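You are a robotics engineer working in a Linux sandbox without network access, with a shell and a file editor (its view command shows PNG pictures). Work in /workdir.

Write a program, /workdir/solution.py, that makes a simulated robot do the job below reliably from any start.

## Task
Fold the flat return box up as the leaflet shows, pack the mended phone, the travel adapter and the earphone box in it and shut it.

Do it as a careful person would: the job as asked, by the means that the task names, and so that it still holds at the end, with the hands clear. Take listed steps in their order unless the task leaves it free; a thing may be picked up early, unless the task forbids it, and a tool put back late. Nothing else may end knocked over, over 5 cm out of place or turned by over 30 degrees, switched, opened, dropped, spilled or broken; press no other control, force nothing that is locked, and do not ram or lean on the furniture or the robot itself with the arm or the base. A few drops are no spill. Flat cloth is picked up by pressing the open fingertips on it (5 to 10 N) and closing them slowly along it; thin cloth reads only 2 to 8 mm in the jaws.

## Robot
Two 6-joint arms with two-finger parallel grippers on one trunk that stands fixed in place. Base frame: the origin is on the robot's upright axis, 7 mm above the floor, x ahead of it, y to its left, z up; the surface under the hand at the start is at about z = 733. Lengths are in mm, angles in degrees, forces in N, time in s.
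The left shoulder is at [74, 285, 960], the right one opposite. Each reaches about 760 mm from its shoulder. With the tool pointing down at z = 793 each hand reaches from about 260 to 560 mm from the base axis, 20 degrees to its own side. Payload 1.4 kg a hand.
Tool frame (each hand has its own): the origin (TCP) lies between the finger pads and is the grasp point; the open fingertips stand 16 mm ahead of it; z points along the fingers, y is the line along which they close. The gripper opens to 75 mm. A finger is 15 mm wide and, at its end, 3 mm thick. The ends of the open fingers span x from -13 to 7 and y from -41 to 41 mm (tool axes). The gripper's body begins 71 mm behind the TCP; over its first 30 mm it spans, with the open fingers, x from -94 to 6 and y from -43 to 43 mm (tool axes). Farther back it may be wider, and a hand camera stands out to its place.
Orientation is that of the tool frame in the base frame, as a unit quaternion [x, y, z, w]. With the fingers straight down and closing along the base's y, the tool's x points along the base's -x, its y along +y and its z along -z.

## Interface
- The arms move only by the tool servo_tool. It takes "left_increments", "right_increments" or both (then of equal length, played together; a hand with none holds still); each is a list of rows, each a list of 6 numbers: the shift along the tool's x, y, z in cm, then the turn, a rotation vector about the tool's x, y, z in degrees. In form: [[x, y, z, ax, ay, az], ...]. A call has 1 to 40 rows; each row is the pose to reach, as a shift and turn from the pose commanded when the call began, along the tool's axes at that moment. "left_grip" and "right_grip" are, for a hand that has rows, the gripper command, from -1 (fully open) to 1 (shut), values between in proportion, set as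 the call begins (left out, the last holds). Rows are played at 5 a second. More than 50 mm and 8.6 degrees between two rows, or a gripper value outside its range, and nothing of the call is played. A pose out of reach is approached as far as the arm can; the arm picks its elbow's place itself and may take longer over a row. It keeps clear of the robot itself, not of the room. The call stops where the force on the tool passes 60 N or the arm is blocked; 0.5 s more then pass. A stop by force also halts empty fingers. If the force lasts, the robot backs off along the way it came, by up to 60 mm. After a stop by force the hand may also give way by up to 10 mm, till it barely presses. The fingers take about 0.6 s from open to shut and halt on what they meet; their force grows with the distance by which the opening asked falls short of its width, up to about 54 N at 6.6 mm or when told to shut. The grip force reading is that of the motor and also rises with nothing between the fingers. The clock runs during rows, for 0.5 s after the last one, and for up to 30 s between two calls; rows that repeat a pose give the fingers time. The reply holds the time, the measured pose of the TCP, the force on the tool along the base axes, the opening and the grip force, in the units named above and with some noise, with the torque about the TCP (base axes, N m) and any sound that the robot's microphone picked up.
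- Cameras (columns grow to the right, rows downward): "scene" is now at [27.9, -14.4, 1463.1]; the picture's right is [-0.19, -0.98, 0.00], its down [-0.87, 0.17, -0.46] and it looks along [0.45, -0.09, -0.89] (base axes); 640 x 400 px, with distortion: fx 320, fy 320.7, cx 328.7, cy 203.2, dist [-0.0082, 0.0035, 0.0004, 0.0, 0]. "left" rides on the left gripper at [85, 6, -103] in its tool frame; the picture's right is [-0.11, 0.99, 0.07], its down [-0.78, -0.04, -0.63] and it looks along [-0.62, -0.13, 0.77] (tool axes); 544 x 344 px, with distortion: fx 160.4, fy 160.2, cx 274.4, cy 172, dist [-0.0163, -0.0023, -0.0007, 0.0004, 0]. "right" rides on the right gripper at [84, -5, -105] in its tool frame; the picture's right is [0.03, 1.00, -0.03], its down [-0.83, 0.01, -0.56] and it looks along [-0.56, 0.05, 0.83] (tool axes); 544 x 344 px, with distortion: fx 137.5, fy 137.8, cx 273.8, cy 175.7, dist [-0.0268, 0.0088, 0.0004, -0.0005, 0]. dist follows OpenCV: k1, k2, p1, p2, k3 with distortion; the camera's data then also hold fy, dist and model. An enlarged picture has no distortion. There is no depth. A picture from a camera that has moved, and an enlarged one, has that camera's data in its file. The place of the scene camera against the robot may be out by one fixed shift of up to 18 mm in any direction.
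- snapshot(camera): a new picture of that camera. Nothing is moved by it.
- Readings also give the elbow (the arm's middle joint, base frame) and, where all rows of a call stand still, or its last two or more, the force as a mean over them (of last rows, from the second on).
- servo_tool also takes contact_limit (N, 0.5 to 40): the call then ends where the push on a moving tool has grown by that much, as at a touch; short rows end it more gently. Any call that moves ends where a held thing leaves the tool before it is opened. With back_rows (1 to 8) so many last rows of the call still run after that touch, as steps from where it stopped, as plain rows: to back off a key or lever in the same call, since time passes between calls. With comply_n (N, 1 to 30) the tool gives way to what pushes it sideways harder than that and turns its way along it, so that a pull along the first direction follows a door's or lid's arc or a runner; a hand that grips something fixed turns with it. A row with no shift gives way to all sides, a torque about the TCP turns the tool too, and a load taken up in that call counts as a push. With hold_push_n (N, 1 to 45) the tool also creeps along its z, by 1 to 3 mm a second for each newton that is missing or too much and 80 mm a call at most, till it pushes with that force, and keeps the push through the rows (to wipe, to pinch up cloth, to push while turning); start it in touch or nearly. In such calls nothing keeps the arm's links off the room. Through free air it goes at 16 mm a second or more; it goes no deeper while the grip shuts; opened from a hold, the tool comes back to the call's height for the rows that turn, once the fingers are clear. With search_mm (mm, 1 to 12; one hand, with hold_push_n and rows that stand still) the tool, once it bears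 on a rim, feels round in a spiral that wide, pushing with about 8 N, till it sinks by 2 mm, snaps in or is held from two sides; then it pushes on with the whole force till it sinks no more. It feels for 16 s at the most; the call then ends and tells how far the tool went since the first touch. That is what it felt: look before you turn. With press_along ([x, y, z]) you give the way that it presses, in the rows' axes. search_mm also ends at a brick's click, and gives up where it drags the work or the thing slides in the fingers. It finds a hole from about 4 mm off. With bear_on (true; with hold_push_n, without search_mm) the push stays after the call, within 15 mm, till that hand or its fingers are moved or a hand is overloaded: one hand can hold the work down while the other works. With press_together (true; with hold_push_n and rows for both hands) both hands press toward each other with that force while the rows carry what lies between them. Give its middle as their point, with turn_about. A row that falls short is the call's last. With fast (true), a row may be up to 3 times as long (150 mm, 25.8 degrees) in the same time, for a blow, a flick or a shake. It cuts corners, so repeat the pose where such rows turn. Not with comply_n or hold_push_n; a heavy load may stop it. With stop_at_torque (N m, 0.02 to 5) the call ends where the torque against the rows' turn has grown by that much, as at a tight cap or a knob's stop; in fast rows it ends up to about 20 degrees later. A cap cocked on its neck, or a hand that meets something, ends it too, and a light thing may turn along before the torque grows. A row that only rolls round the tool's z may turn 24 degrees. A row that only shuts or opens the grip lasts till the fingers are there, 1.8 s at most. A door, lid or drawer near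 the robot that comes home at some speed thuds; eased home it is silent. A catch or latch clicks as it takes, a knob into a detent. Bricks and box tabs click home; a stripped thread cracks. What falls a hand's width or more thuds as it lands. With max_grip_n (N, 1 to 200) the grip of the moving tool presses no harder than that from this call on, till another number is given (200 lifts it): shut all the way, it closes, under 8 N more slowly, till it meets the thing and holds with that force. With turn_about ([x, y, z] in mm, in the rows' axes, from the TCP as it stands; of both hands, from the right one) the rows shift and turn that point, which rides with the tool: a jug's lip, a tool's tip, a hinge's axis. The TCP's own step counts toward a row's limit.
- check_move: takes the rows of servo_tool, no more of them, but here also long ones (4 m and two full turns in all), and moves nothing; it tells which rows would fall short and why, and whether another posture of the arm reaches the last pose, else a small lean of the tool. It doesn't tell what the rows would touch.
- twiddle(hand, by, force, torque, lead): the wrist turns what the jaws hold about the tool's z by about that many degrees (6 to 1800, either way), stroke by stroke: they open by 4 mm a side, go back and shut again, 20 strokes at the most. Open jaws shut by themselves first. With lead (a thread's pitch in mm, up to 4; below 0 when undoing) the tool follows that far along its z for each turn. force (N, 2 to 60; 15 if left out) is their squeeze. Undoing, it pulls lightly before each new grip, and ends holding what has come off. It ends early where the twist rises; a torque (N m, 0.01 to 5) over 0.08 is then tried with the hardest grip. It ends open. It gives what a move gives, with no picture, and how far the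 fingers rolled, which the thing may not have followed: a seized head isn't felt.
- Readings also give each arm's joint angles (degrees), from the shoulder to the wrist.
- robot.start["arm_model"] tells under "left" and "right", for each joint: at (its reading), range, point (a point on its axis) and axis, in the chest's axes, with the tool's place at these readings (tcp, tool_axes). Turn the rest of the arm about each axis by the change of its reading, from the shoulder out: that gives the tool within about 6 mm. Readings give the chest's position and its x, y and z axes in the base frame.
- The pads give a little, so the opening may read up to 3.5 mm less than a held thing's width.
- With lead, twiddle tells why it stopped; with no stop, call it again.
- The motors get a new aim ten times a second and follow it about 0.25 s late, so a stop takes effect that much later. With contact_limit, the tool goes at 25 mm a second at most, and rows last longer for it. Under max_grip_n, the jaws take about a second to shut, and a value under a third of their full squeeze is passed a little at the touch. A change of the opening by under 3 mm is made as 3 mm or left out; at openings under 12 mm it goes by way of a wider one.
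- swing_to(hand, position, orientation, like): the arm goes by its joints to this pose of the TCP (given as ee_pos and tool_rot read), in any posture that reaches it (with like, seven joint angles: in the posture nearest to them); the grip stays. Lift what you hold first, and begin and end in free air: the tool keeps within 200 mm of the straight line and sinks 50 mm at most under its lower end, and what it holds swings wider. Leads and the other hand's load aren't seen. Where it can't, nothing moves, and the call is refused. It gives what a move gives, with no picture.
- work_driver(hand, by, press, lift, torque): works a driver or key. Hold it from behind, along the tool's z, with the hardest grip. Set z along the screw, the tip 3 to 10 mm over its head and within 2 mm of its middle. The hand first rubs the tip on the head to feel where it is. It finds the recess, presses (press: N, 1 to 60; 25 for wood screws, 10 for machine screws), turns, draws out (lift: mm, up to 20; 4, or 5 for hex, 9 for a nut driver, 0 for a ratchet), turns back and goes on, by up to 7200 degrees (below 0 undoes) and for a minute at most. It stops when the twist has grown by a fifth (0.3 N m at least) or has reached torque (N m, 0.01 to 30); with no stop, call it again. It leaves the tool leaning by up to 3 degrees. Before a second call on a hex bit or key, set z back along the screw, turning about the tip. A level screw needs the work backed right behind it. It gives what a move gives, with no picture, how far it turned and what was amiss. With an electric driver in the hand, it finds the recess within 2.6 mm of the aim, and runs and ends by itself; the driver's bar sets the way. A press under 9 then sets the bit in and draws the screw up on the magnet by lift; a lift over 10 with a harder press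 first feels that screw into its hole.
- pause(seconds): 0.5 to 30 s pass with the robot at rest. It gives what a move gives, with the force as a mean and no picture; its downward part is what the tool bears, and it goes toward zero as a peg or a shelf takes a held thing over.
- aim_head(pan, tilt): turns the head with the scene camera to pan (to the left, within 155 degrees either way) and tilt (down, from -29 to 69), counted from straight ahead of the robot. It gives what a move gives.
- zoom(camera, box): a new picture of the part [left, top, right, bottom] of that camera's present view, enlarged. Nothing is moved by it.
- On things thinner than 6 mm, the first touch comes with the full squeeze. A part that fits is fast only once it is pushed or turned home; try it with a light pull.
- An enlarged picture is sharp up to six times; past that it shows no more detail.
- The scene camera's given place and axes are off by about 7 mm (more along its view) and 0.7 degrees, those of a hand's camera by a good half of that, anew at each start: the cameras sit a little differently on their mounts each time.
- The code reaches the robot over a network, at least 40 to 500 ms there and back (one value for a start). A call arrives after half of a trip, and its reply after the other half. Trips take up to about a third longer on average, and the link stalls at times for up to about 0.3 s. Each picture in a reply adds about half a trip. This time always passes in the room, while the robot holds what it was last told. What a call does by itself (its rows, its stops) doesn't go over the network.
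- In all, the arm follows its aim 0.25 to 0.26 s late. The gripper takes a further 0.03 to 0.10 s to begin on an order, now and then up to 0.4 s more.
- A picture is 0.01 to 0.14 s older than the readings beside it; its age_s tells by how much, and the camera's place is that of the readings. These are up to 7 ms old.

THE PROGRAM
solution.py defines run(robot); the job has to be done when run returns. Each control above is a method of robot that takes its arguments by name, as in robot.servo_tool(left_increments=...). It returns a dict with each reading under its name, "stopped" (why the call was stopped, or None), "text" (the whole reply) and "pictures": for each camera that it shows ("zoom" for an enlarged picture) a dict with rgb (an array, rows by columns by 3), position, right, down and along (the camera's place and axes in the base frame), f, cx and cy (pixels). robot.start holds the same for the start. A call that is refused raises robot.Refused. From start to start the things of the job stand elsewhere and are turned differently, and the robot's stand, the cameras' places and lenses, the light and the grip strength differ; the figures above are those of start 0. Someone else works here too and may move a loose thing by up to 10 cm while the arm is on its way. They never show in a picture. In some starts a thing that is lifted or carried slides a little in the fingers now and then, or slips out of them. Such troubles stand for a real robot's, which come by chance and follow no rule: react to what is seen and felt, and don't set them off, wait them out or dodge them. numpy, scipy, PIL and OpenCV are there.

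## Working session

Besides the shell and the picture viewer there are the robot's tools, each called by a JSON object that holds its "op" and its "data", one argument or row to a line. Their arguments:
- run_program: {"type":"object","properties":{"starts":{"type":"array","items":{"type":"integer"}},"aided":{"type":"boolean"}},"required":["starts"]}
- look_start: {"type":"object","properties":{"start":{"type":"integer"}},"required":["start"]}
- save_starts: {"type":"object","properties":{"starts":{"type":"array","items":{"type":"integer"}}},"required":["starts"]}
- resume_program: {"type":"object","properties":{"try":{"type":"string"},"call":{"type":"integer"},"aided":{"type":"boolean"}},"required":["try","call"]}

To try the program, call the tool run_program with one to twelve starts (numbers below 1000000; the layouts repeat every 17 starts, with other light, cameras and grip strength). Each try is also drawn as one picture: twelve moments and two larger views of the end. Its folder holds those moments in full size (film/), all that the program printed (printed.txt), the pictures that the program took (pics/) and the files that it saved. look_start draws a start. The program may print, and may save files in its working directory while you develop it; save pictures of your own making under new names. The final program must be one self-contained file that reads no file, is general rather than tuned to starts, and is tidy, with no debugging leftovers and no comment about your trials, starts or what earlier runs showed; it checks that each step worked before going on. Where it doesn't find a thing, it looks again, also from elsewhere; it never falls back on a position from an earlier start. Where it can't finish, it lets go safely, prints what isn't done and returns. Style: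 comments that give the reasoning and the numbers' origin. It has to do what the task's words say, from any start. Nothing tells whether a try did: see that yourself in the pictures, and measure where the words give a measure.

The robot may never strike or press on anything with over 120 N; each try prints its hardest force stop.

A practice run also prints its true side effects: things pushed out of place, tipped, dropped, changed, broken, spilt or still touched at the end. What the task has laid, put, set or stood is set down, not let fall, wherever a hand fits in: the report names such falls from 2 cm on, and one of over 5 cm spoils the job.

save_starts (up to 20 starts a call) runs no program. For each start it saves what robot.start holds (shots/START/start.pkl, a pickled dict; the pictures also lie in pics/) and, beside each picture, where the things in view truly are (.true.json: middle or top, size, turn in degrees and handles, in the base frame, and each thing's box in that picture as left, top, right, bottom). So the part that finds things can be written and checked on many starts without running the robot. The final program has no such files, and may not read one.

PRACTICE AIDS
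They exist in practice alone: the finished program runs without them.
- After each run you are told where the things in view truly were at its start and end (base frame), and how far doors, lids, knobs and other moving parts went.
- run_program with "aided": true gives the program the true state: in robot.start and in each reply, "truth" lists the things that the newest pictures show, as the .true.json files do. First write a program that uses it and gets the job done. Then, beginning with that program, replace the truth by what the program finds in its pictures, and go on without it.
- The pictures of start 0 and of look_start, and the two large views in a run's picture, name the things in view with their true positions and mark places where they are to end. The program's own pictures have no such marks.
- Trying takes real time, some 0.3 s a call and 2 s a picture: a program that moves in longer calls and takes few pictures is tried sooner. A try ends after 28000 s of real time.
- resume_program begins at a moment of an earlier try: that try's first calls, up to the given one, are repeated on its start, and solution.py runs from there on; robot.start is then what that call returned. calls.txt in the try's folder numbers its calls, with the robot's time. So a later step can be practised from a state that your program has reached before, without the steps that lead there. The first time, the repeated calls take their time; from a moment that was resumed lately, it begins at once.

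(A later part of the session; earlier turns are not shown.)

View /workdir/pics/a.png

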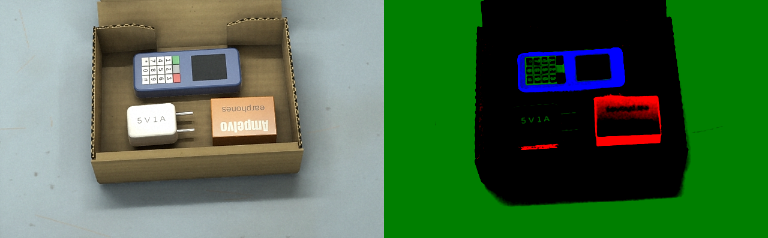

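```bash
cd /workdir && wc src/*.py && cat b.sh mk.sh su.sh st.sh && cat src/job.py
```

```text
   285   1922  15036 src/arm.py
    77    367   5413 src/dev.py
   282   1988  15059 src/eyes.py
   699   5184  41521 src/job.py
   129    558   4121 src/kin.py
    89    677   4749 src/model.py
    50    429   3349 src/table.py
   280   1898  15724 src/worker.py
  1891  13023 104972 total
#!/bin/bash
# b.sh settings [ck] : apply /tmp/e.py if present, then build; a failure leaves an empty program
cd /workdir; ( if [ -f /tmp/e.py ]; then PYTHONPATH=. python3 /tmp/e.py && mv /tmp/e.py /tmp/e_done.py; fi ) && ./mk.sh "$@" && echo built || echo "def run(robot): raise SystemError" > solution.py
#!/bin/bash
# mk.sh "python settings" [checkpoint]
cd /workdir
(cd src; cat kin.py model.py eyes.py table.py arm.py worker.py job.py dev.py; cd ..; echo "$1"; [ -n "$2" ] && cat $2) > /workdir/solution.py
python3 -m py_compile /workdir/solution.py
#!/bin/bash
# su.sh [run number] : trouble lines only
cd /workdir; n=${1:-$(ls runs|tail -1|cut -c1-3)}
for d in runs/${n}_*; do echo "== ${d#runs/}"; awk '/  # /{st=$3} /AGAIN|STOP|GAVE|DONE|EXC|ANCHOR/{print "["st"] "$0}' $d/notes.txt | cut -c1-150; done
#!/bin/bash
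# st.sh RUN_start STEP [hide regex]: notes of one step
cd /workdir; awk -v s=$2 '/  # /{st=$3} st==s' runs/${1%_*}_start${1#*_}/notes.txt | grep -vE "^[0-9]+  (park *$|look 0.0[0-9] [-0-9,]* *$|${3:-zzz})" | sed -E "s/(phone|ta|eb)@[-0-9,]+ y[-0-9]+ t0 //${IT:-g}" | cut -c1-150


# ---------------------------------------------------------------- the job
# How far ahead the box stands (mm), and which of its points must be over the table. The hands work between the
# shoulder plate (x = 230) and the end of their reach (630), so the box comes nearer for the work on its lid.
FOR_SIDES, FOR_FRONT, FOR_WINGS, FOR_FLAP, FOR_SHUTTING = (430, -55), (430, -205), (325, -5), (325, -45), (420, -100)
# Where the other hand pins the card meanwhile (x, y, heading, leans), clear of the working hand and the raised panels.
PIN_FOR_SIDES, PIN_FOR_FRONT, PIN_FOR_ROLL = (-22, 32, 180, -7, 20), (20, -48, 140, 14, 38), (25, 39, 125, 4, 22)
PIN_FOR_WINGS, PIN_FOR_FLAP = (180, 30, 125, -10, 28), (-10, 20, 95, 0, 30)
GRASP_HEIGHT = 8.0   # mm: the fingertips stay above the cables that lie beside the phone
RAISED = 15.0        # mm: a fingertip gets under an edge that stands so high


class Job(Worker):
    """The steps. Each returns whether a look confirmed it, and may be called again."""

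    def square_up(self):
        """Lay the blank square to the robot, and calibrate the arms there."""
        self.find_blank()
        if not self.is_at(self.square_place(), 15, 8, 6):
            self.calibrate(SURVEY_POSES[:3])
            self.lay_square()
            self.find_blank()
        self.calibrate(SURVEY_POSES)
        return self.is_at(self.square_place(), 25, 25, 10)

    def side_up(self, arm):
        name = self.side_of(arm)
        rest, ears = self.angles[name], [name.replace("side", end + " ear") for end in ("front", "back")]
        self.working = {name: (0, 110), **dict.fromkeys(ears, (-60, 10))}
        if self.attempt and self.angles[self.side_of(self.rig.left)] < 5:          # something may have been put beside it
            self.lay_square()
        elif self.attempt and arm is self.rig.right and self.facing > 0:
            self.bring(*FOR_SIDES)
        self.hold(self.rig.other(arm), *PIN_FOR_SIDES)
        if self.rise(name) < RAISED:
            self.pry(arm, (-15, arm.sign * 140.6), (0, -arm.sign), arm.name + " side", 16, 5, (180, 0, 0))
            self.look(None, {name: (0, 25, 70)})          # on a slippery table the card gives way
        self.travel({arm: self.at(attitude(180, 0, 35, arm.sign), (0, arm.sign * 155, 5))}, height=60, grip=0)
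        # Angle, part of the width, N toward the crease, N round it. The first two slide along the table. Past 140 degrees
        # the ears have to give way, which takes 15 N. A crease keeps 0.55 of a bend that lasts 2.5 s.
        steps = np.array([(2, 1.15, 0, -3), (3, 0.88, 3, -3), (25, 0.8, 2.5, 3.5), (45, 0.75, 1, 5), (70, 0.68, 0, 5),
                          (95, 0.65, 0, 5), (115, 0.68, 0.5, 6), (135, 0.72, 1, 7), (155, 0.72, 1.5, 22)])
        if rest > 20:
            steps[:, 2:] *= np.clip((steps[:, :1] - rest) / 40, 0, 1)
        self.fold_up(arm, steps, 2.5 if rest < 70 else 0.5)
        return self.check(arm, {name: 90, **dict.fromkeys(ears, -35)})[name] > 83 - self.attempt

    def ear_in(self, arm, end):
        side, name = arm.name + " side", f"{arm.name} {end} ear"
        self.working = {side: (55, 105), name: (-50, 105)}
        self.bring(*FOR_SIDES)
        self.hold(self.rig.other(arm), *PIN_FOR_SIDES)
        through = self.fold_ear(arm, end)
        if end == "back":
            self.right_side(arm)
        seen = self.check(arm, {name: 82 if through else 20})
        return through and seen[name] > 70 - 3 * self.attempt

    def front_up(self):
        arm, holder = self.rig.arms
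        walls = {name: (50, self.angles[name], 95) for name in FOLDS if "side" in name}
        self.working = {"front": (0, 95), "top": (0, 95), "inner": (0, 100)}
        if "click" not in self.rig.heard:
            self.bring(*FOR_FRONT)
            if self.attempt:          # only a view from the side tells the three folds apart
                self.travel({arm: self.at(attitude(90, 10, 25), (-100, 150, 110))}, height=110, grip=0)
                self.check(arm)
            if self.rise("inner") < RAISED:
                self.hold(holder, *PIN_FOR_FRONT)
                self.pry(arm, (-176, 54), (1, 0), "front", 11, 3, (86, 0, 20), bites=2)
                self.look(arm, {"front": (0, 15, 50), "top": (0, 15, 50)})
                if self.rise("inner") < RAISED:
                    return False
            self.hold(holder, *PIN_FOR_ROLL)
            try:
                self.roll_front(arm)
                self.click_home(arm, holder)
            finally:          # unlatched, the wall springs open and would wedge itself in the jaws
                self.rig.move({arm: arm.stay()}, push={arm: NO_PUSH}, grip={arm: 70}, dwell=4, max_grip_n=200)
            self.let_up(arm, (0, 0, 115 - self.tip(arm)[2]))
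            self.say("off", arm)  # DEV
        self.park(arm, holder)
        self.look(None, {**walls, "front": (40, 90, 95), "top": (50, 90, 95), "inner": (40, 90, 100)})
        if self.angles["front"] < 62:          # it springs back to 52 degrees
            self.rig.heard = ""
            return False
        self.angles.update({"front": 90, "top": 90, "inner": 90, "left front ear": 90, "right front ear": 90})
        # Tabs that only stand on the floor look the same as those in their slots, but they haven't clicked.
        return "click" in self.rig.heard

    def back_up(self):
        arm, holder = self.rig.arms
        self.working = {"rock": (0, 70)}
        if self.angles["rock"] < 10:
            self.bring(*FOR_WINGS)
        self.hold(holder, *PIN_FOR_WINGS)
        self.fold_back(arm)
        return self.check(arm, {"rock": 44})["rock"] > 33

    def wing_in(self, arm):
        name, rock = arm.name + " wing", self.angles["rock"]
        self.working = {name: (0, 105), "rock": (rock - 8, rock + 4)}
        if self.angles[name] < 30:
            self.raise_wing(arm)
            if self.check(arm, {name: 45})[name] < 30:
                return False
        self.hold(self.rig.other(arm), *PIN_FOR_WINGS)
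        self.travel({arm: self.at(attitude(180, -12, 35, arm.sign), (198, arm.sign * 138, 18))}, grip=0)
        # Angle, part of the width, N toward the crease, N round it.
        steps = [(22, 1.0, 0, 0), (45, 0.8, 0.5, 2), (70, 0.75, 0, 4.5), (95, 0.7, 0, 5), (125, 0.72, 1, 6), (152, 0.72, 1.5, 6)]
        # A wing that stays short of 90 degrees may land on the side's rim: it passes it by only 1.3 mm.
        self.fold_up(arm, steps, 4, 198, 87.2, 41, -12)
        return self.check(arm, {name: 93})[name] > 88 - self.attempt

    def flap_in(self):
        arm, holder = self.rig.arms
        self.bring(*FOR_FLAP)
        self.hold(holder, *PIN_FOR_FLAP)
        if self.attempt:
            self.look_at_lid((0, 30, 75))
        self.fold_flap(arm)
        return self.look_at_lid((0, 57, 75))["flap"] > 42

    def look_at_lid(self, flap):
        """The left hand's camera sees the open lid in profile. flap is (least, expected, most)."""
        arm, lid = self.rig.left, self.angles["lid"]
        self.travel({arm: self.at(attitude(90, -14, 25), (150, 170, 130))}, height=max(130, self.tip(arm)[2]), grip=0)
        return self.look(arm, {"rock": (0, 0, 60), "back": (0, 43, 95), "lid": (-15, lid if lid > 12 else 0, 100), "flap": flap})

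    def stand_tray(self):
        arm, other = self.rig.arms
        self.release()
        self.park(other)
        self.right_tray(arm)
        self.angles.update(back=self.angles["back"] + self.angles["rock"], rock=0.0)
        self.let_up(arm, (0, 0, 70))
        angles = self.look_at_lid((-1, 0, 1))
        return angles["rock"] < 8 and angles["back"] > 25

    def pry(self, arm, edge, inward, crease, push, lift, turn, bites=1):
        """Raise a flat panel: a fingertip presses against its cut edge and takes it up by friction.

        The finger's flank overhangs by 15 degrees, so the hand leans back as soon as the edge is off the table. Where it
        can't, a first short bite leaves the edge some millimetres up, so that in the second it cannot roll off the tip.
        """
        rig, holder, push = self.rig, self.rig.other(arm), push + min(self.attempt, 2)
        edge, inward = np.array([*edge, 0.0]), np.array([*inward, 0.0])
        axes = rot(np.cross(inward, EZ), 2.5) @ attitude(*turn, arm.sign)
        corner = TIP + (0, 9.5 * np.sign(axes[:, 1] @ inward), 0)
        pin, brace = holder.push, -HOLD * EZ - self.along(0.6 * push * inward)
        self.travel({arm: self.at(axes, edge - 9 * inward + 25 * EZ)}, height=65, grip=0)
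        for bite in range(1, bites + 1):
            rig.move({arm: self.at(axes, edge - 9 * inward - 2 * EZ)}, speed=40, dwell=1)
            rig.move({arm: shifted(arm.stay(), self.along(2 * inward - EZ)), holder: holder.goal},
                     push={arm: self.along(4 * inward - 8 * EZ), holder: brace})
            # The fingertips may stick on the table; opening them brings one to the edge all the same.
            rig.move({arm: arm.goal}, grip={arm: 14}, dwell=4)
            self.say("open", arm)  # DEV
            if self.tip(arm)[2] > 8:
                raise Failed("something lies beside the card")
            rig.move({arm: shifted(arm.stay(), self.along(inward))}, push={arm: self.along(push * inward - 7 * EZ)}, dwell=1)
            self.say("bear", arm)  # DEV
            if (self.tip(arm) - edge) @ inward > 18:
                raise Failed("the finger has slipped over the card's edge")
            start, (_, point, axis, _) = self.tip(arm) + axes @ (corner - TIP), PANELS[crease]
            for angles in ((0.5, 2, 3.5 if bites > 1 else 6), range(9, 50, 5))[:1 + (bite == bites)]:
                path, forces = [], []
                for angle in angles:
                    fold = turn_about(axis, (*point, 0), angle)
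                    lean = rot(np.cross(inward, EZ), min(2 * angle, 12) * (bites == 1))
                    path.append(self.at(lean @ axes, start + apply(fold, edge) - edge, corner))
                    # The push turns less than the path: it would hold down a short panel that lags behind.
                    fade = np.interp(angle, (6, 20, 55), (1, 1, 0.7) if bite == 1 else (1, 0.6, 0.4))
                    force = fade * push * inward + lift * min(1.0, 0.1 + angle / 22) * EZ
                    forces.append(self.along(rot(axis, angle * (0.5 if bites == 1 else 1)) @ force))
                if FINE:  # DEV
                    for p, f in zip(path[:-1], forces): rig.move({arm: p}, push={arm: f}, speed=40); self.say("fine", arm)  # DEV
                    path, forces = path[-1:], forces[-1:]  # DEV
                rig.move({arm: path}, push={arm: forces}, speed=40)
                self.say("lift", arm)  # DEV
                if angle > 9 or (self.tip(arm) - start) @ inward > 12:          # done, or slipped off
                    # Back along the arc, since the panel follows the finger.
                    self.let_up(arm, -22 * inward + 12 * EZ)
                    rig.move({holder: holder.goal}, push={holder: pin})
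                    self.say("let go", arm)  # DEV
                    return
            rig.move({arm: arm.stay()}, push={arm: NO_PUSH})
            rig.move({arm: shifted(arm.goal, self.along(-4 * inward))}, grip={arm: 0}, dwell=3)
            self.say("bitten", arm)  # DEV

    def fold_ear(self, arm, end):
        s, e = arm.sign, -1 if end == "front" else 1
        side, name = arm.name + " side", f"{arm.name} {end} ear"
        path, forces = [], []
        for angle in (-45, -10, 22, 45, 68, 90) + ((116, 141) if end == "front" else (105, 117)):
            part = np.clip(angle / 90, 0, 1)
            axes = attitude(50, 0, 22 - 12 * part, s) if e < 0 else attitude(180 - 45 * part, -20, 25 - 10 * part, s)
            panel = panel_poses({side: min(self.angles[side], 92) - 3 * part, name: angle})[name]
            # A low push tips the side in least: the ear's corner would else dip into the seams that it passes over.
            path.append(self.at(axes, apply(panel, (e * 106, s * np.interp(angle, (45, 90), (107, 120)), np.interp(angle, (-45, 30), (-34, -5))))))
            forces.append(self.along(panel[:3, 2] * 2.0 * (angle > 0)))
        self.travel({arm: path[0]}, height=80)
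        self.rig.move({arm: path[1:]}, push={arm: forces[1:]}, speed=70, dwell=1)
        self.say("ear", arm)  # DEV
        self.rig.take(self.rig.robot.pause(seconds=5))
        lack = np.linalg.norm(apply(arm.now, TIP) - apply(arm.goal, TIP))
        self.rig.move({arm: path[-3:1:-1]}, push={arm: NO_PUSH}, speed=90)
        self.say("ear free %.0f" % lack, arm)  # DEV
        return lack < 22

    def right_side(self, arm):
        """The ears have pulled the side outward, which lifts their ends above the front wall: push it upright again."""
        path = [self.at(attitude(180, 0, 30, arm.sign), (0, arm.sign * y, 27)) for y in (135, 93, 135)]
        self.travel({arm: path[0]}, height=75)
        self.rig.move({arm: path[1]}, push={arm: self.along((0, -4 * arm.sign, 0))}, speed=50, dwell=10)
        self.say("upright", arm)  # DEV
        self.rig.move({arm: path[2]}, push={arm: NO_PUSH}, speed=40)

    def roll_front(self, arm):
        """Raise the front wall, and push its top and inner wall over and down until the jaws stand astride it.

        Sticky pads don't slide on the card, so the fingertip stays 40 mm from the last crease all the way. Pushed
        nearer to that crease, the inner wall would jam where its tabs have to ride over the floor.
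        """
        rig = self.rig
        # Rows: x and z of the inner fingertip, opening, lean, and for the roll the N inward and downward.
< truncated lines 253-458 >
...self, item, place):
        """The arm, the pose of its fingers across the item's width, and how far the hand leans toward its camera.

        About 15 degrees of that lean will keep the fingers' backs off the tray's side; more, or a roll, extends the reach.
        """
        def has_room(grasp):
            parts = apply(grasp, [(90, 0, -122), (-95, 40, -60), (-95, -40, -60), (0, 45, -60), (0, -45, -60)])
            x, y, z = apply(inv(self.box), parts).T
            on_box = (np.abs(y) < 105) & (np.abs(x - 75) < 165) & (z < np.interp(x, (70, 190), (65, 180)))
            return not on_box.any() and self.table.between_ends(parts)

        arms = sorted(self.rig.arms, key=lambda arm: -arm.sign * place[1, 3])
        leans = sorted(product(range(-20, 40, 7), range(-30, 31, 6)), key=lambda a: abs(a[0] - 16) + 2 * abs(a[1]))
        for arm, (pitch, roll) in product(arms, leans):
            for turned in sorted((place, place @ flat_pose(0, 0, 0, 180)), key=lambda t: t[0, 0] - arm.sign * t[1, 0]):
                grasp = turned @ tip_at(rot(EX, roll) @ attitude(0, pitch), (-4, 0, GRASP_HEIGHT))
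                q = arm.solve(grasp)
                if q is not None and q[2] > 42 and all(self.can_reach(arm, shifted(grasp, h * EZ)) for h in (0, 70)) and has_room(grasp):
                    return arm, grasp, pitch
        raise Failed(f"the {item.name} is out of reach")

    def pick(self, item, place):
        """Hover, look whether the item is still there, and take it."""
        arm, grasp, pitch = self.choose_grasp(item, place)
        self.travel({arm: shifted(grasp, 70 * EZ)}, height=0, grip=item.size[1] + 18)
        match, seen = self.hand_sight(arm).find_item(item, place[2, 3], around(place, 30))
        self.spotted("hand", item, match, seen)  # DEV
        # The item's body may hide its pins from this camera.
        seen = min((seen, seen @ flat_pose(0, 0, 0, 180)), key=lambda way: gap(place, way)[1])
        if match < 1.1 or max(gap(place, seen)) > 18:
            raise Failed(f"the {item.name} is no longer where it was seen")
        grasp = seen @ inv(place) @ grasp
        self.rig.move({arm: shifted(grasp, 22 * EZ)}, speed=60, dwell=1)
        self.rig.settle(arm, 2.5)
        self.rig.move({arm: grasp}, speed=35, dwell=1)
        self.rig.settle(arm)
        self.say("at item", arm)  # DEV
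        self.rig.move({arm: arm.goal}, grip={arm: 0}, dwell=6, max_grip_n=item.squeeze)
        self.say("grip", arm)  # DEV
        return arm, pitch, seen

    def pack(self, item, slot):
        self.bring(*FOR_SHUTTING)
        self.release()
        self.park(*self.rig.arms)
        self.look()
        done, place = self.packed(item) if self.attempt else (False, None)
        if done:
            return True
        arm, pitch, place = self.pick(item, self.find(item) if place is None else place)
        # How far from the item's middle, pins included, the fingers have taken it, counted toward the camera.
        grasp = inv(place) @ arm.now
        along = (apply(grasp, TIP)[0] - item.pins / 2) * np.sign(grasp[0, 0])
        self.rig.carrying = True
        try:
            self.carry(arm, item, flat_pose(*slot, CARD, arm.sign * 90) @ tip_at(attitude(0, np.clip(pitch, 12, 22)), (along, 0, GRASP_HEIGHT)))
        finally:
            self.put_down(arm)
        self.park(arm)
        self.look()
        return self.packed(item)[0]

    def put_down(self, arm):
        """Lower what the hand holds until something bears it, open a little and draw the fingers out."""
        self.rig.carrying = False
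        self.rig.take(self.robot.pause(seconds=0.5))
        if arm.width > 10:
            self.rig.move({arm: shifted(arm.goal, (GRASP_HEIGHT - 3 - self.tip(arm)[2]) * EZ)}, speed=35, dwell=1)
        self.say("down", arm)  # DEV
        self.rig.move({arm: arm.stay()}, grip={arm: arm.width + 7}, dwell=4, max_grip_n=200)
        self.let_up(arm, (0, 0, 80 - self.tip(arm)[2]))
        self.say("out", arm)  # DEV

    def steps(self):
        """In the leaflet's order."""
        left, right = self.rig.arms
        ears = [(f"folding the {arm.name} {end} ear in", self.ear_in, arm, end) for arm in (right, left) for end in ("front", "back")]
        return [("laying the flat box square", self.square_up),
                ("folding the left side up", self.side_up, left),
                ("folding the right side up", self.side_up, right),
                *ears,
                ("rolling the front wall over", self.front_up),
                ("folding the back wall up", self.back_up),
                ("folding the left wing in", self.wing_in, left),
                ("folding the right wing in", self.wing_in, right),
                ("standing the box on its floor", self.stand_tray),
                ("folding the flap in", self.flap_in),
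                ("packing the phone", self.pack, PHONE, (38, 8)),
                ("packing the travel adapter", self.pack, ADAPTER, (-19, 36)),
                ("packing the earphone box", self.pack, EARPHONES, (-19, -42)),
                ("shutting the lid", self.shut)]

    def persist(self, step, *details):
        """Try a step until a look confirms it. Returns what went wrong last, or None."""
        self.working = {}
        for self.attempt in range(6):
            try:
                if step(*details):
                    return None
                trouble = "it did not hold"
            except (Failed, self.robot.Refused) as error:
                trouble = str(error)
                self.trouble()  # DEV
                with suppress(Failed, self.robot.Refused):
                    self.back_off()
                    self.park(*self.rig.arms)
                    if self.table:
                        self.check()
                        self.survey()
            self.robot.note("AGAIN", step.__name__, trouble)  # DEV
            if self.attempt + 1 >= TRIES: break  # DEV
        return trouble

    def shove(self, to, down):
        """Move the blank between two fingertips at its side edges: from above, they may grip it less than the table does.

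        They bear on the table with down (N): sticky ones follow best without, slippery ones may need it to keep the edges.
        """
        rig, arms = self.rig, self.rig.arms

        def beside(arm, x, y=155, z=0):
            return self.at(attitude(180, 0, 3, arm.sign), (x, arm.sign * y, z))

        def merit(x):
            return min(min(30, self.table.room(beside(arm, x)[:3, 3])) * self.can_reach(arm, beside(arm, x)) for arm in arms) - abs(x) / 20
        x, before = max(range(-80, 81, 20), key=merit), self.box
        self.travel({arm: beside(arm, x, z=40) for arm in arms}, height=40)
        self.look()
        if self.is_at(before, 8, 8, 4):
            rig.move({arm: beside(arm, x, z=-6) for arm in arms}, speed=45, dwell=1)
            squeeze = {arm: self.along((0, -9.0 * arm.sign, 0)) for arm in arms}
            rig.move({arm: [arm.stay(), beside(arm, x, 143, self.tip(arm)[2])] for arm in arms},
                     push={arm: [-5 * EZ, squeeze[arm] - 3.5 * EZ] for arm in arms}, speed=25, dwell=1)
            self.say("squeeze", arms[0]); self.say("squeeze", arms[1])  # DEV
            motion = [blend(self.box, to, s) @ inv(self.box) for s in np.linspace(0.1, 1, 10)]
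            rig.move({arm: [m @ arm.goal for m in motion] for arm in arms},
                     push={arm: [m[:3, :3] @ squeeze[arm] - down * EZ for m in motion] for arm in arms}, speed=45, dwell=1)
            self.box = to
            rig.insist(arms, dict.fromkeys(arms, NO_PUSH), (1, 1, 0))
            self.say("shoved", arms[0]); self.say("shoved", arms[1])  # DEV
            rig.move({arm: [shifted(arm.stay(), self.along((0, y * arm.sign, z))) for y, z in ((0, 0), (8, 8), (12, 45))] for arm in arms},
                     push=dict.fromkeys(arms, NO_PUSH), speed=60)
            self.look()

    def fold_up(self, arm, steps, seconds, x=0.0, crease=HALF_Y, width=WALL, pitch=0):
        """With the fingertips behind a side or wing, press it far over for a while, since it springs half way back."""
        s = arm.sign

        def place(angle, radius=0.65):
            axes = attitude(180, pitch, np.clip(65 - 0.3 * angle, 20, 35), s)
            return self.at(axes, self.on_side(arm, angle, radius * width, 3, x, crease))
        forces = [self.along(rot(EX, s * a) @ (0, -s * inward, turning)) for a, _, inward, turning in steps]
        self.rig.move({arm: [place(a, r) for a, r, _, _ in steps]}, push={arm: forces}, speed=45)
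        self.say("up", arm)  # DEV
        self.rig.take(self.robot.pause(seconds=seconds))
        self.say("folded", arm)  # DEV
        if self.tip(arm)[2] < 5:
            raise Failed("the finger has slipped off the card")
        self.rig.move({arm: [place(120), place(85), place(50, 0.8), place(35, 1.35)]}, push={arm: NO_PUSH}, speed=70)
        self.say("free", arm)  # DEV

    def astride(self, arm, back, lid, reach, lean, width=72.0):
        """The pose with the open jaws over the flap's crease and the far fingertip so far past it, outside the lid."""
        s = arm.sign
        crease = apply(panel_poses({"back": back, "lid": lid})["lid"], (253.5, s * 14, CARD / 2))
        touch = crease + rot(-EY, max(back + lid, 90 - lean)) @ (-reach, 0, -CARD / 2)
        return self.at(rot(EY, lean) @ attitude(90, 0, np.interp(back + lid, (100, 135), (31, 41)), s), touch, (6, s * width / 2, 16))

    def on_front(self, arm, x, z, width, lean):
        """The pose with the jaws across the front wall, and the fingertip on the box's inner side at x, z."""
        return self.at(rot(EY, lean) @ attitude(90, 0, 25, arm.sign), (x, arm.sign * 55, z), (0, arm.sign * width / 2, 16))

    def click_home(self, arm, presser):
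        """The jaws squeeze the double wall, which brings the tabs over their slots, and the other hand presses on its top."""
        rig, axes = self.rig, attitude(180, 0, 22, presser.sign)
        for turn, force in enumerate((34, 38, 42)):
            # Leaning outward, the inner finger lifts the tabs over the floor. The closed wall is 9.7 mm thick.
            for _ in range(5):
                rig.move({arm: [self.on_front(arm, -63, 16, 9, lean) for lean in (3, 3, -5, -5, -5, 1 + turn, 1 + turn)]},
                         push={arm: self.along((1, 0, -2))}, grip={arm: 0}, dwell=1, max_grip_n=200)
                self.say("squeeze", arm)  # DEV
                if DRY: arm.width = 8  # DEV
                if arm.width < 9.7:
                    break
            if not 5 < arm.width < 11:
                raise Failed("the front wall has not closed between the jaws")
            if not turn:
                self.release()
                x = self.tip(arm)[0] + 4          # the box has followed the jaws; the pressing finger gives way to the front
                self.travel({presser: self.at(axes, (x, presser.sign * 50, 68))}, height=80)
                rig.move({presser: self.at(axes, (x, presser.sign * 50, 52))}, speed=35)
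            rig.move({presser: presser.goal}, push={presser: -force * EZ}, dwell=1)
            self.say("press", presser)  # DEV
            if self.tip(presser)[2] < 33:
                raise Failed("the finger has slipped off the front wall")
            # Sticky pads hold the inner wall up until they open.
            rig.move({arm: arm.stay()}, push={arm: NO_PUSH}, grip={arm: 16}, dwell=4)
            self.say("loose", arm)  # DEV
            if "click" in rig.heard:
                break
            rig.move({presser: presser.goal}, push={presser: -8 * EZ}, dwell=1)
        self.let_up(presser, (0, 0, 25))
        self.say("pressed", presser)  # DEV

    def raise_wing(self, arm):
        """One hand tips the tray back, so that the lid hovers. The other takes the wing in its jaws and bends it up."""
        rig, s, helper, rock = self.rig, arm.sign, self.rig.other(arm), self.angles["rock"]
        name = arm.name + " wing"

        def hook(angle, away=0.0):
            rim = apply(panel_poses({"rock": angle})["floor"], (-63, -s * 30, 51))
            return self.at(attitude(95, 0, 28, -s), rim + (9 + away, 0, -18))

        def jaws(hover, angle, away=0.0):
            grasp = tip_at(rot(EX, -s * 90) @ attitude(180, -12), (200, s * 104, CARD / 2))
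            return shifted(self.box @ panel_poses({"back": hover, name: angle})[name] @ grasp, self.along((0, s * away, 0)))
        self.release()
        # Slippery jaws would squeeze the card out if it lay more than 38 degrees askew in them.
        self.travel({helper: hook(rock, 20), arm: jaws(4.5, 34, 32)}, height=110, grip={helper: 0, arm: 36})
        rig.move({helper: [hook(rock), hook(max(rock - 12, 29))]}, speed=30, dwell=1)          # it would topple at 26 degrees
        self.say("tipped", helper)  # DEV
        rig.settle(arm, 2.5)
        rig.move({arm: jaws(4.5, 34)}, speed=30, dwell=1)
        self.say("under", arm)  # DEV
        rig.move({helper: hook(rock, 20)}, speed=60)
        rig.move({arm: arm.goal}, grip={arm: 0}, dwell=5)
        self.say("pinch", arm)  # DEV
        self.park(helper)
        rig.move({arm: [jaws(0, angle) for angle in (50, 70, 90, 105)]}, push={arm: -2 * EZ}, dwell=4)
        self.say("bent", arm)  # DEV
        rig.move({arm: jaws(0, 60)}, push={arm: NO_PUSH})
        rig.move({arm: arm.goal}, grip={arm: 24}, dwell=3)
        self.let_up(arm, (0, s * 30, 45))

    def carry(self, arm, item, target):
        """Take an item to just over its target (box frame): low, in case it slips out, and round the raised lid."""
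        def go(stage):
            if abs(arm.width - item.size[1]) > 9:
                raise Failed(f"the {item.name} is not in the fingers")
            self.travel({arm: stage}, height=apply(stage, TIP)[2] - self.box[2, 3])
            self.say("carry", arm)  # DEV
        go(shifted(arm.goal, 35 * EZ))
        x, y, _ = self.tip(arm)
        if x > 40 and max(x, abs(y)) > HALF_Y:
            wide = np.sign(y) * max(abs(y), 195)
            go(shifted(arm.goal, self.along((0, wide - y, 10))))
            go(self.box @ shifted(target, (-10, wide - apply(target, TIP)[1], 55)))
        before = self.box
        go(shifted(before @ target, 65 * EZ))
        self.look()
        if self.is_at(before, 6, 6, 3):          # the look without the hand in the way was the better one
            self.box = before
        go(shifted(self.box @ target, 65 * EZ))
        self.rig.settle(arm)
        self.rig.move({arm: shifted(self.box @ target, 10 * EZ)}, speed=50, dwell=1)
        self.rig.settle(arm, 2.5)
        self.say("low", arm)  # DEV

    def square_place(self):
        return self.table.station(*FOR_SIDES, 0 if self.facing > 0 else 180)

    def lay_square(self):
        to = self.square_place()
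        for down in (0, 0, 4, 0):
            if not self.is_at(to, 12, 8, 5):
                self.release()
                self.shove(to, down)
```

```bash
cd /workdir && sed -n 228,445p src/job.py
```

```text
        if self.angles["front"] + self.angles["top"] + self.angles["inner"] < 90:
            self.travel({arm: self.on_front(arm, -190, 6, 0, -5)}, height=self.rise("inner") + 25, grip=0)
            path = [(-172, 4, 0, -10), (-155, 30, 0, -16), (-128, 60, 0, -20), (-100, 82, 0, -20)]
            over = [(-85, 89, 30, -20, 2, 0), (-69, 94, 64, -20, 3, 0), (-47, 89, 64, -18, 4, 2), (-31, 77, 64, -16, 3, 4.5),
                    (-26, 56, 62, -10, 1, 5.5), (-27, 45, 50, -7, 1, 5.5)]
        else:          # folded before and sprung half way back: the outer finger raises it
            self.travel({arm: self.on_front(arm, -44, 45, 72, -14)}, height=110, grip=72)
            path = [(-30, 52, 72, -16), (-12, 64, 72, -24)]
            over = [(-28, 58, 50, -24, 6, 0), (-28, 45, 47, -14, 5, 3)]
        rig.move({arm: [self.on_front(arm, *p) for p in path]}, push={arm: self.along((3, 0, 0))}, speed=60)
        self.say("front up", arm)  # DEV
        self.angles.update(front=52, top=56, inner=50)          # where it springs back to
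        for *place, inward, down in over + [(-32, 34, 43, -5, 2, 6), (-44, 22, 31, -3, 2, 7), (-48, 16, 26, -2, 2, 20)]:
            rig.move({arm: self.on_front(arm, *place)}, push={arm: self.along((inward, 0, -down))}, grip={arm: place[2]}, speed=45)
            self.say("roll", arm)  # DEV

    def fold_flap(self, arm):
        """Draw the lid up with the far finger, take the flap in the jaws and tip it toward the tray while the lid goes down."""
        rig, s = self.rig, arm.sign

        def flap(slope, fold):
            return self.box @ panel_poses({"back": slope, "flap": fold})["flap"]

        def hook(slope, away=0.0):
            end = apply(inv(self.box) @ flap(slope, self.angles["flap"]), (293.5, s * 25, 0))
            return self.at(attitude(90, -8, 25, s), end + away * EX, (0, s * 32, -4))
        slope = self.angles["back"] + 0.75 * self.angles["lid"]
        self.travel({arm: hook(slope, 14)}, height=self.rise("flap") + 35, grip=64)
        self.say("behind flap", arm)  # DEV
        slopes = np.linspace(slope, 68, 5)
        rig.move({arm: [hook(a, -2) for a in slopes]}, push={arm: [self.along(rot(-EY, a) @ (-3, 0, 1)) for a in slopes]}, speed=50, dwell=1)
        self.say("lid up", arm)  # DEV
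        if DRY: self.angles.update(back=75, flap=23)  # DEV
        held = inv(flap(75, 23)) @ self.at(attitude(90, -8, 25, s), apply(inv(self.box) @ flap(75, 23), (263, s * 17, CARD / 2)))
        rig.move({arm: flap(75, 23) @ held}, push={arm: NO_PUSH}, grip={arm: 30}, speed=30, dwell=2)
        rig.move({arm: arm.goal}, grip={arm: 0}, dwell=5, max_grip_n=30)
        self.say("pinch", arm)  # DEV
        # A slight pull keeps the crease between back wall and lid straight.
        bends = [(68, 36), (60, 50), (52, 66), (44, 82), (38, 96), (34, 108)]
        rig.move({arm: [flap(*b) @ held for b in bends]}, push={arm: [self.along(rot(-EY, b[0]) @ (3, 0, -1)) for b in bends]}, speed=60, dwell=10)
        self.say("flap", arm)  # DEV
        if DRY: self.angles.update(back=43, flap=55)  # DEV
        rig.move({arm: [flap(*b) @ held for b in ((40, 85), (44, 60))]}, push={arm: NO_PUSH}, speed=60)
        rig.move({arm: arm.goal}, grip={arm: 40}, dwell=3, max_grip_n=200)
        self.let_up(arm, (-8, 10, 65))
        self.say("flap free", arm)  # DEV

    def swing_lid(self, arm, start, end):
        """Draw the lid from one slope to another. The back wall's crease is worked already, so it gives way first."""
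        path, forces = [], []
        for slope in np.linspace(start, end, 11)[1:]:
            back = min(90, slope - self.angles["lid"] - np.interp(slope, (45, 100), (0, 12)))
            reach, lean = np.interp(slope, (75, 110), (14, 28)), np.interp(slope, (45, 80, 110, 135, 152), (-10, -16, -12, 6, 22))
            path.append(self.astride(arm, back, slope - back, reach, lean))
            forces.append(self.along((-1.6, 0, np.interp(slope, (45, 100), (0, -1.5)))))          # down, or the box tips
        self.rig.move({arm: path}, push={arm: forces}, speed=50, dwell=1)
        self.say("swing", arm)  # DEV

    def plant(self, arm, x, heading, lean):
        """Stand the shut fingers on the table against a wall of the box, as a stop for it."""
        axes, y = attitude(heading, lean, 37, arm.sign), arm.sign * 5
        self.travel({arm: self.at(axes, (x + 8 * np.sign(x), y, 12))}, height=75, grip=0)
        self.rig.move({arm: [self.at(axes, (x, y, z)) for z in (9, 1)]}, speed=35, dwell=1)
        self.rig.move({arm: arm.stay()}, push={arm: -12 * EZ}, dwell=1)
        self.say("stop", arm)  # DEV

    def shut(self):
        """The left hand works the lid. The right one is a stop, first before the box and then behind its back wall."""
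        rig, (arm, stop) = self.rig, self.rig.arms
        self.working = {"rock": (0, 60), "back": (0, 95), "lid": (-15, 100), "flap": (0, 110)}
        self.bring(*FOR_SHUTTING)
        self.park(stop)
        angles = self.look_at_lid((52 - 8 * self.attempt, 57, 62 + 8 * self.attempt))
        self.plant(stop, -79, 45, -15)
        back, lid = angles["back"], angles["lid"]
        self.travel({arm: shifted(self.astride(arm, back, lid, 14, -10), self.along(14 * EX))}, height=self.rise("flap") + 25, grip=72)
        self.say("astride", arm)  # DEV
        self.swing_lid(arm, back + lid, 152)
        self.let_up(stop, (-12, -40, 8))
        axes = attitude(90, 0, 35, stop.sign)
        rig.move({stop: [self.at(axes, p) for p in ((-95, -150, 40), (20, -170, 75))]})
        angles = self.look(stop, {"back": (30, 90, 100), "lid": (0, 60, 85), "flap": (40, 58, 100)})
        if angles["back"] + angles["lid"] < 140:
            raise Failed("the lid has not followed the finger")
        rig.move({stop: [self.at(axes, p) for p in ((110, -150, 75), (110, -40, 75))]})
        self.plant(stop, 91, 95, 12)
        self.tuck(arm)
        self.press_home(arm)
        self.let_up(stop, (15, -60, 15))
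        self.park(stop)
        self.travel({arm: self.at(attitude(110, -10, 35), (-30, 130, 60))})
        angles = self.look(arm, {"back": (30, 88, 95), "lid": (20, 93, 100), "flap": (30, 86, 100)})
        return angles["back"] + angles["lid"] > 172

    def press_home(self, arm):
        """The near finger lets go of the flap and leaves over the front wall, while the far one presses the lid down flush."""
        rig = self.rig
        for lid, lean, width in ((80, -9, 57), (84, 0, 72), (94, 0, 72)):
            rig.move({arm: self.astride(arm, 88, lid, 50, lean, width)}, push={arm: -3 * EZ}, grip={arm: width}, speed=30, dwell=1)
            if DRY: self.angles.update(lid=lid, flap=90)  # DEV
            self.say("home", arm)  # DEV
        for force in range(4, 16):
            if arm.now[2, 3] - arm.goal[2, 3] < 2:
                break
            rig.move({arm: arm.goal}, push={arm: -force * EZ})
            self.say("press", arm)  # DEV
        rig.take(self.robot.pause(seconds=15))          # the lid's crease loses some of its spring
        self.say("pressed", arm)  # DEV
        self.let_up(arm, (0, 30 * arm.sign, 60))
        self.say("free", arm)  # DEV

    def fold_back(self, arm):
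        """Fold the back wall's crease with the lid pinned flat: the stiff tray is the lever."""
        s, rock = arm.sign, self.angles["rock"]

        def place(angle, away=0.0):
            floor = panel_poses({"rock": angle})["floor"]
            return self.at(attitude(90, -8, 35, s), apply(floor, (-75 - away, s * 45, 36)))
        self.travel({arm: place(rock, 14)}, height=self.rise("top") + 23, grip=0)
        self.rig.move({arm: place(rock, -1)}, push={arm: self.along(rot(EY, rock) @ (6, 0, 0))}, speed=35, dwell=1)
        self.say("at front", arm)  # DEV
        angles = np.linspace(rock + 8, 88, 9)
        self.rig.move({arm: [place(a) for a in angles]}, push={arm: [self.along(rot(EY, a) @ (8, 0, 0)) for a in angles]}, speed=55)
        if DRY: self.angles.update(rock=88); self.rig.move({arm: arm.goal})  # DEV
        self.say("rock", arm)  # DEV
        self.rig.take(self.rig.robot.pause(seconds=10))
        self.rig.move({arm: [place(70), place(55)]}, push={arm: [self.along(rot(EY, a) @ (5, 0, -1)) for a in (70, 55)]}, speed=60)
        if DRY: self.angles.update(rock=44)  # DEV
        self.let_up(arm, (-20, 0, 30))
        self.travel({arm: self.at(attitude(120, 0, 20, s), (40, s * 190, 140))})
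        self.say("rocked", arm)  # DEV

    def right_tray(self, arm):
        """Press the tipped tray down on the table, which swings the lid up."""
        s, rock = arm.sign, self.angles["rock"]

        def place(angle, off=0.0):
            return self.at(attitude(100, 5 + angle / 4, 28, s), apply(panel_poses({"rock": angle})["floor"], (22, s * 5, CARD + off)))
        self.travel({arm: place(rock, 85)}, height=100, grip=0)
        self.rig.move({arm: [place(a) for a in np.linspace(rock, 0, 5)] + [place(0, -3)]}, speed=50)
        self.say("righted", arm)  # DEV

    def tuck(self, arm):
        """The far finger holds the lid down while the jaws bend the flap in, so that it passes inside the front wall.

        That takes 98 degrees. Far more would spoil the flap's spring, which is what keeps the lid shut. The fingertips stay
        50 and 23 mm from the crease, so nothing has to slide; the forces are those that the creases then take.
        """
        rig, extra = self.rig, {arm: NO_PUSH}

        def flap():
            return self.look(arm, {"back": (80, 88, 92), "lid": (40, 72, 95), "flap": (20, 95, 150)})["flap"]
        # The lid goes down first: if the flap's edge met the near pad, it would jam there like a strut.
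        for lid, reach, lean, width, inward, down in ((64, 28, 8, 72, -1, 1.5), (68, 46, 8, 72, 0, 1.5), (69, 50, 0, 57, 2.5, 2.5),
                                                      (69, 50, -3, 46, 5.5, 4), (69, 53, -4, 46, 7, 4.5), (69, 56, -5, 46, 8.5, 5)):
            rig.move({arm: self.astride(arm, 88, lid, reach, lean, width)}, push={arm: self.along((inward, 0, -down)) + extra[arm]},
                     grip={arm: width}, speed=35, dwell=1)
            rig.insist([arm], extra)
            if DRY: self.angles.update(lid=lid, flap=110)  # DEV
            self.say("tuck " + I(apply(inv(self.box) @ arm.goal, TIP)), arm)  # DEV
            if DRY and width < 50: break  # DEV
            if width < 50 and flap() > 102:
                break
        if SPOIL and not self.attempt: raise Failed("test")  # DEV
        # The hand turns with the lid, in small steps, since the near finger must not get caught inside the wall.
        step, push = self.box @ turn_about(-EY, (HALF_X + 2, 0, 51), 2) @ inv(self.box), arm.push
        for _ in range(18):
            if apply(inv(self.box) @ arm.now, (6, -arm.sign * arm.width / 2, 16))[2] < 59:
                if flap() > 85:
                    return
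                break
            lags = arm.now[2, 3] - arm.goal[2, 3] > 2.5
            push = push - lags * EZ
            rig.move({arm: arm.goal if lags else step @ arm.goal}, push={arm: push}, speed=35)
            self.say("in", arm)  # DEV
        raise Failed("the flap has not gone in")

    def packed(self, item):
        """Whether the item lies in the tray, clear of the lid's wings and flap; also its pose, if it is in there."""
        inner = np.abs(apply(inv(self.box), PLAN)[..., :2]) < (HALF_X, HALF_Y)
        match, place = self.zoom(self.box[:3, 3], 130).find_item(item, self.box[2, 3] + CARD, inner.all(-1))
        self.spotted("in box", item, match, place)  # DEV
        if match < 1.15:
            return False, None
        x, y, _ = apply(inv(self.box) @ place, [(a, b * item.size[1] / 2, 0) for a in (-item.size[0] / 2, item.size[0] / 2 + item.pins) for b in (-1, 1)]).T
        return -55 < x.min() and x.max() < 74 and np.abs(y).max() < 85, place

    def find(self, item):
        """Search the table for an item: in three enlarged pictures, and then from above with each hand."""
        z, where = self.box[2, 3], (self.table.top > 0) & ~around(self.box, 90)
        enough = item.match - 0.05 * self.attempt
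        sights = [self.zoom((500, y, z), 290) for y in (260, 0, -260)]
        match, place = max((s.find_item(item, z, where) for s in sights), key=lambda m: m[0])
        self.spotted("scene", item, match, place)  # DEV
        for arm in self.rig.arms:
            if match < enough:
                self.travel({arm: tip_at(attitude(180, -10, 0, arm.sign), (450, arm.sign * 230, z + 150))})
                match, place = self.hand_sight(arm).find_item(item, z, where)
                self.park(arm)
        if match < enough:
            raise Failed(f"the {item.name} is not to be seen")
        match, closer = self.zoom(place[:3, 3], 110).find_item(item, z, around(place, 25))
        self.spotted("closer", item, match, closer)  # DEV
        return closer if match > 1.4 else place

    def choose_grasp(self, item, place):
        """The arm, the pose of its fingers across the item's width, and how far the hand leans toward its camera.

        About 15 degrees of that lean will keep the fingers' backs off the tray's side; more, or a roll, extends the reach.
        """
        def has_room(grasp):
            parts = apply(grasp, [(90, 0, -122), (-95, 40, -60), (-95, -40, -60), (0, 45, -60), (0, -45, -60)])
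            x, y, z = apply(inv(self.box), parts).T
            on_box = (np.abs(y) < 105) & (np.abs(x - 75) < 165) & (z < np.interp(x, (70, 190), (65, 180)))
            return not on_box.any() and self.table.between_ends(parts)

        arms = sorted(self.rig.arms, key=lambda arm: -arm.sign * place[1, 3])
        leans = sorted(product(range(-20, 40, 7), range(-30, 31, 6)), key=lambda a: abs(a[0] - 16) + 2 * abs(a[1]))
```

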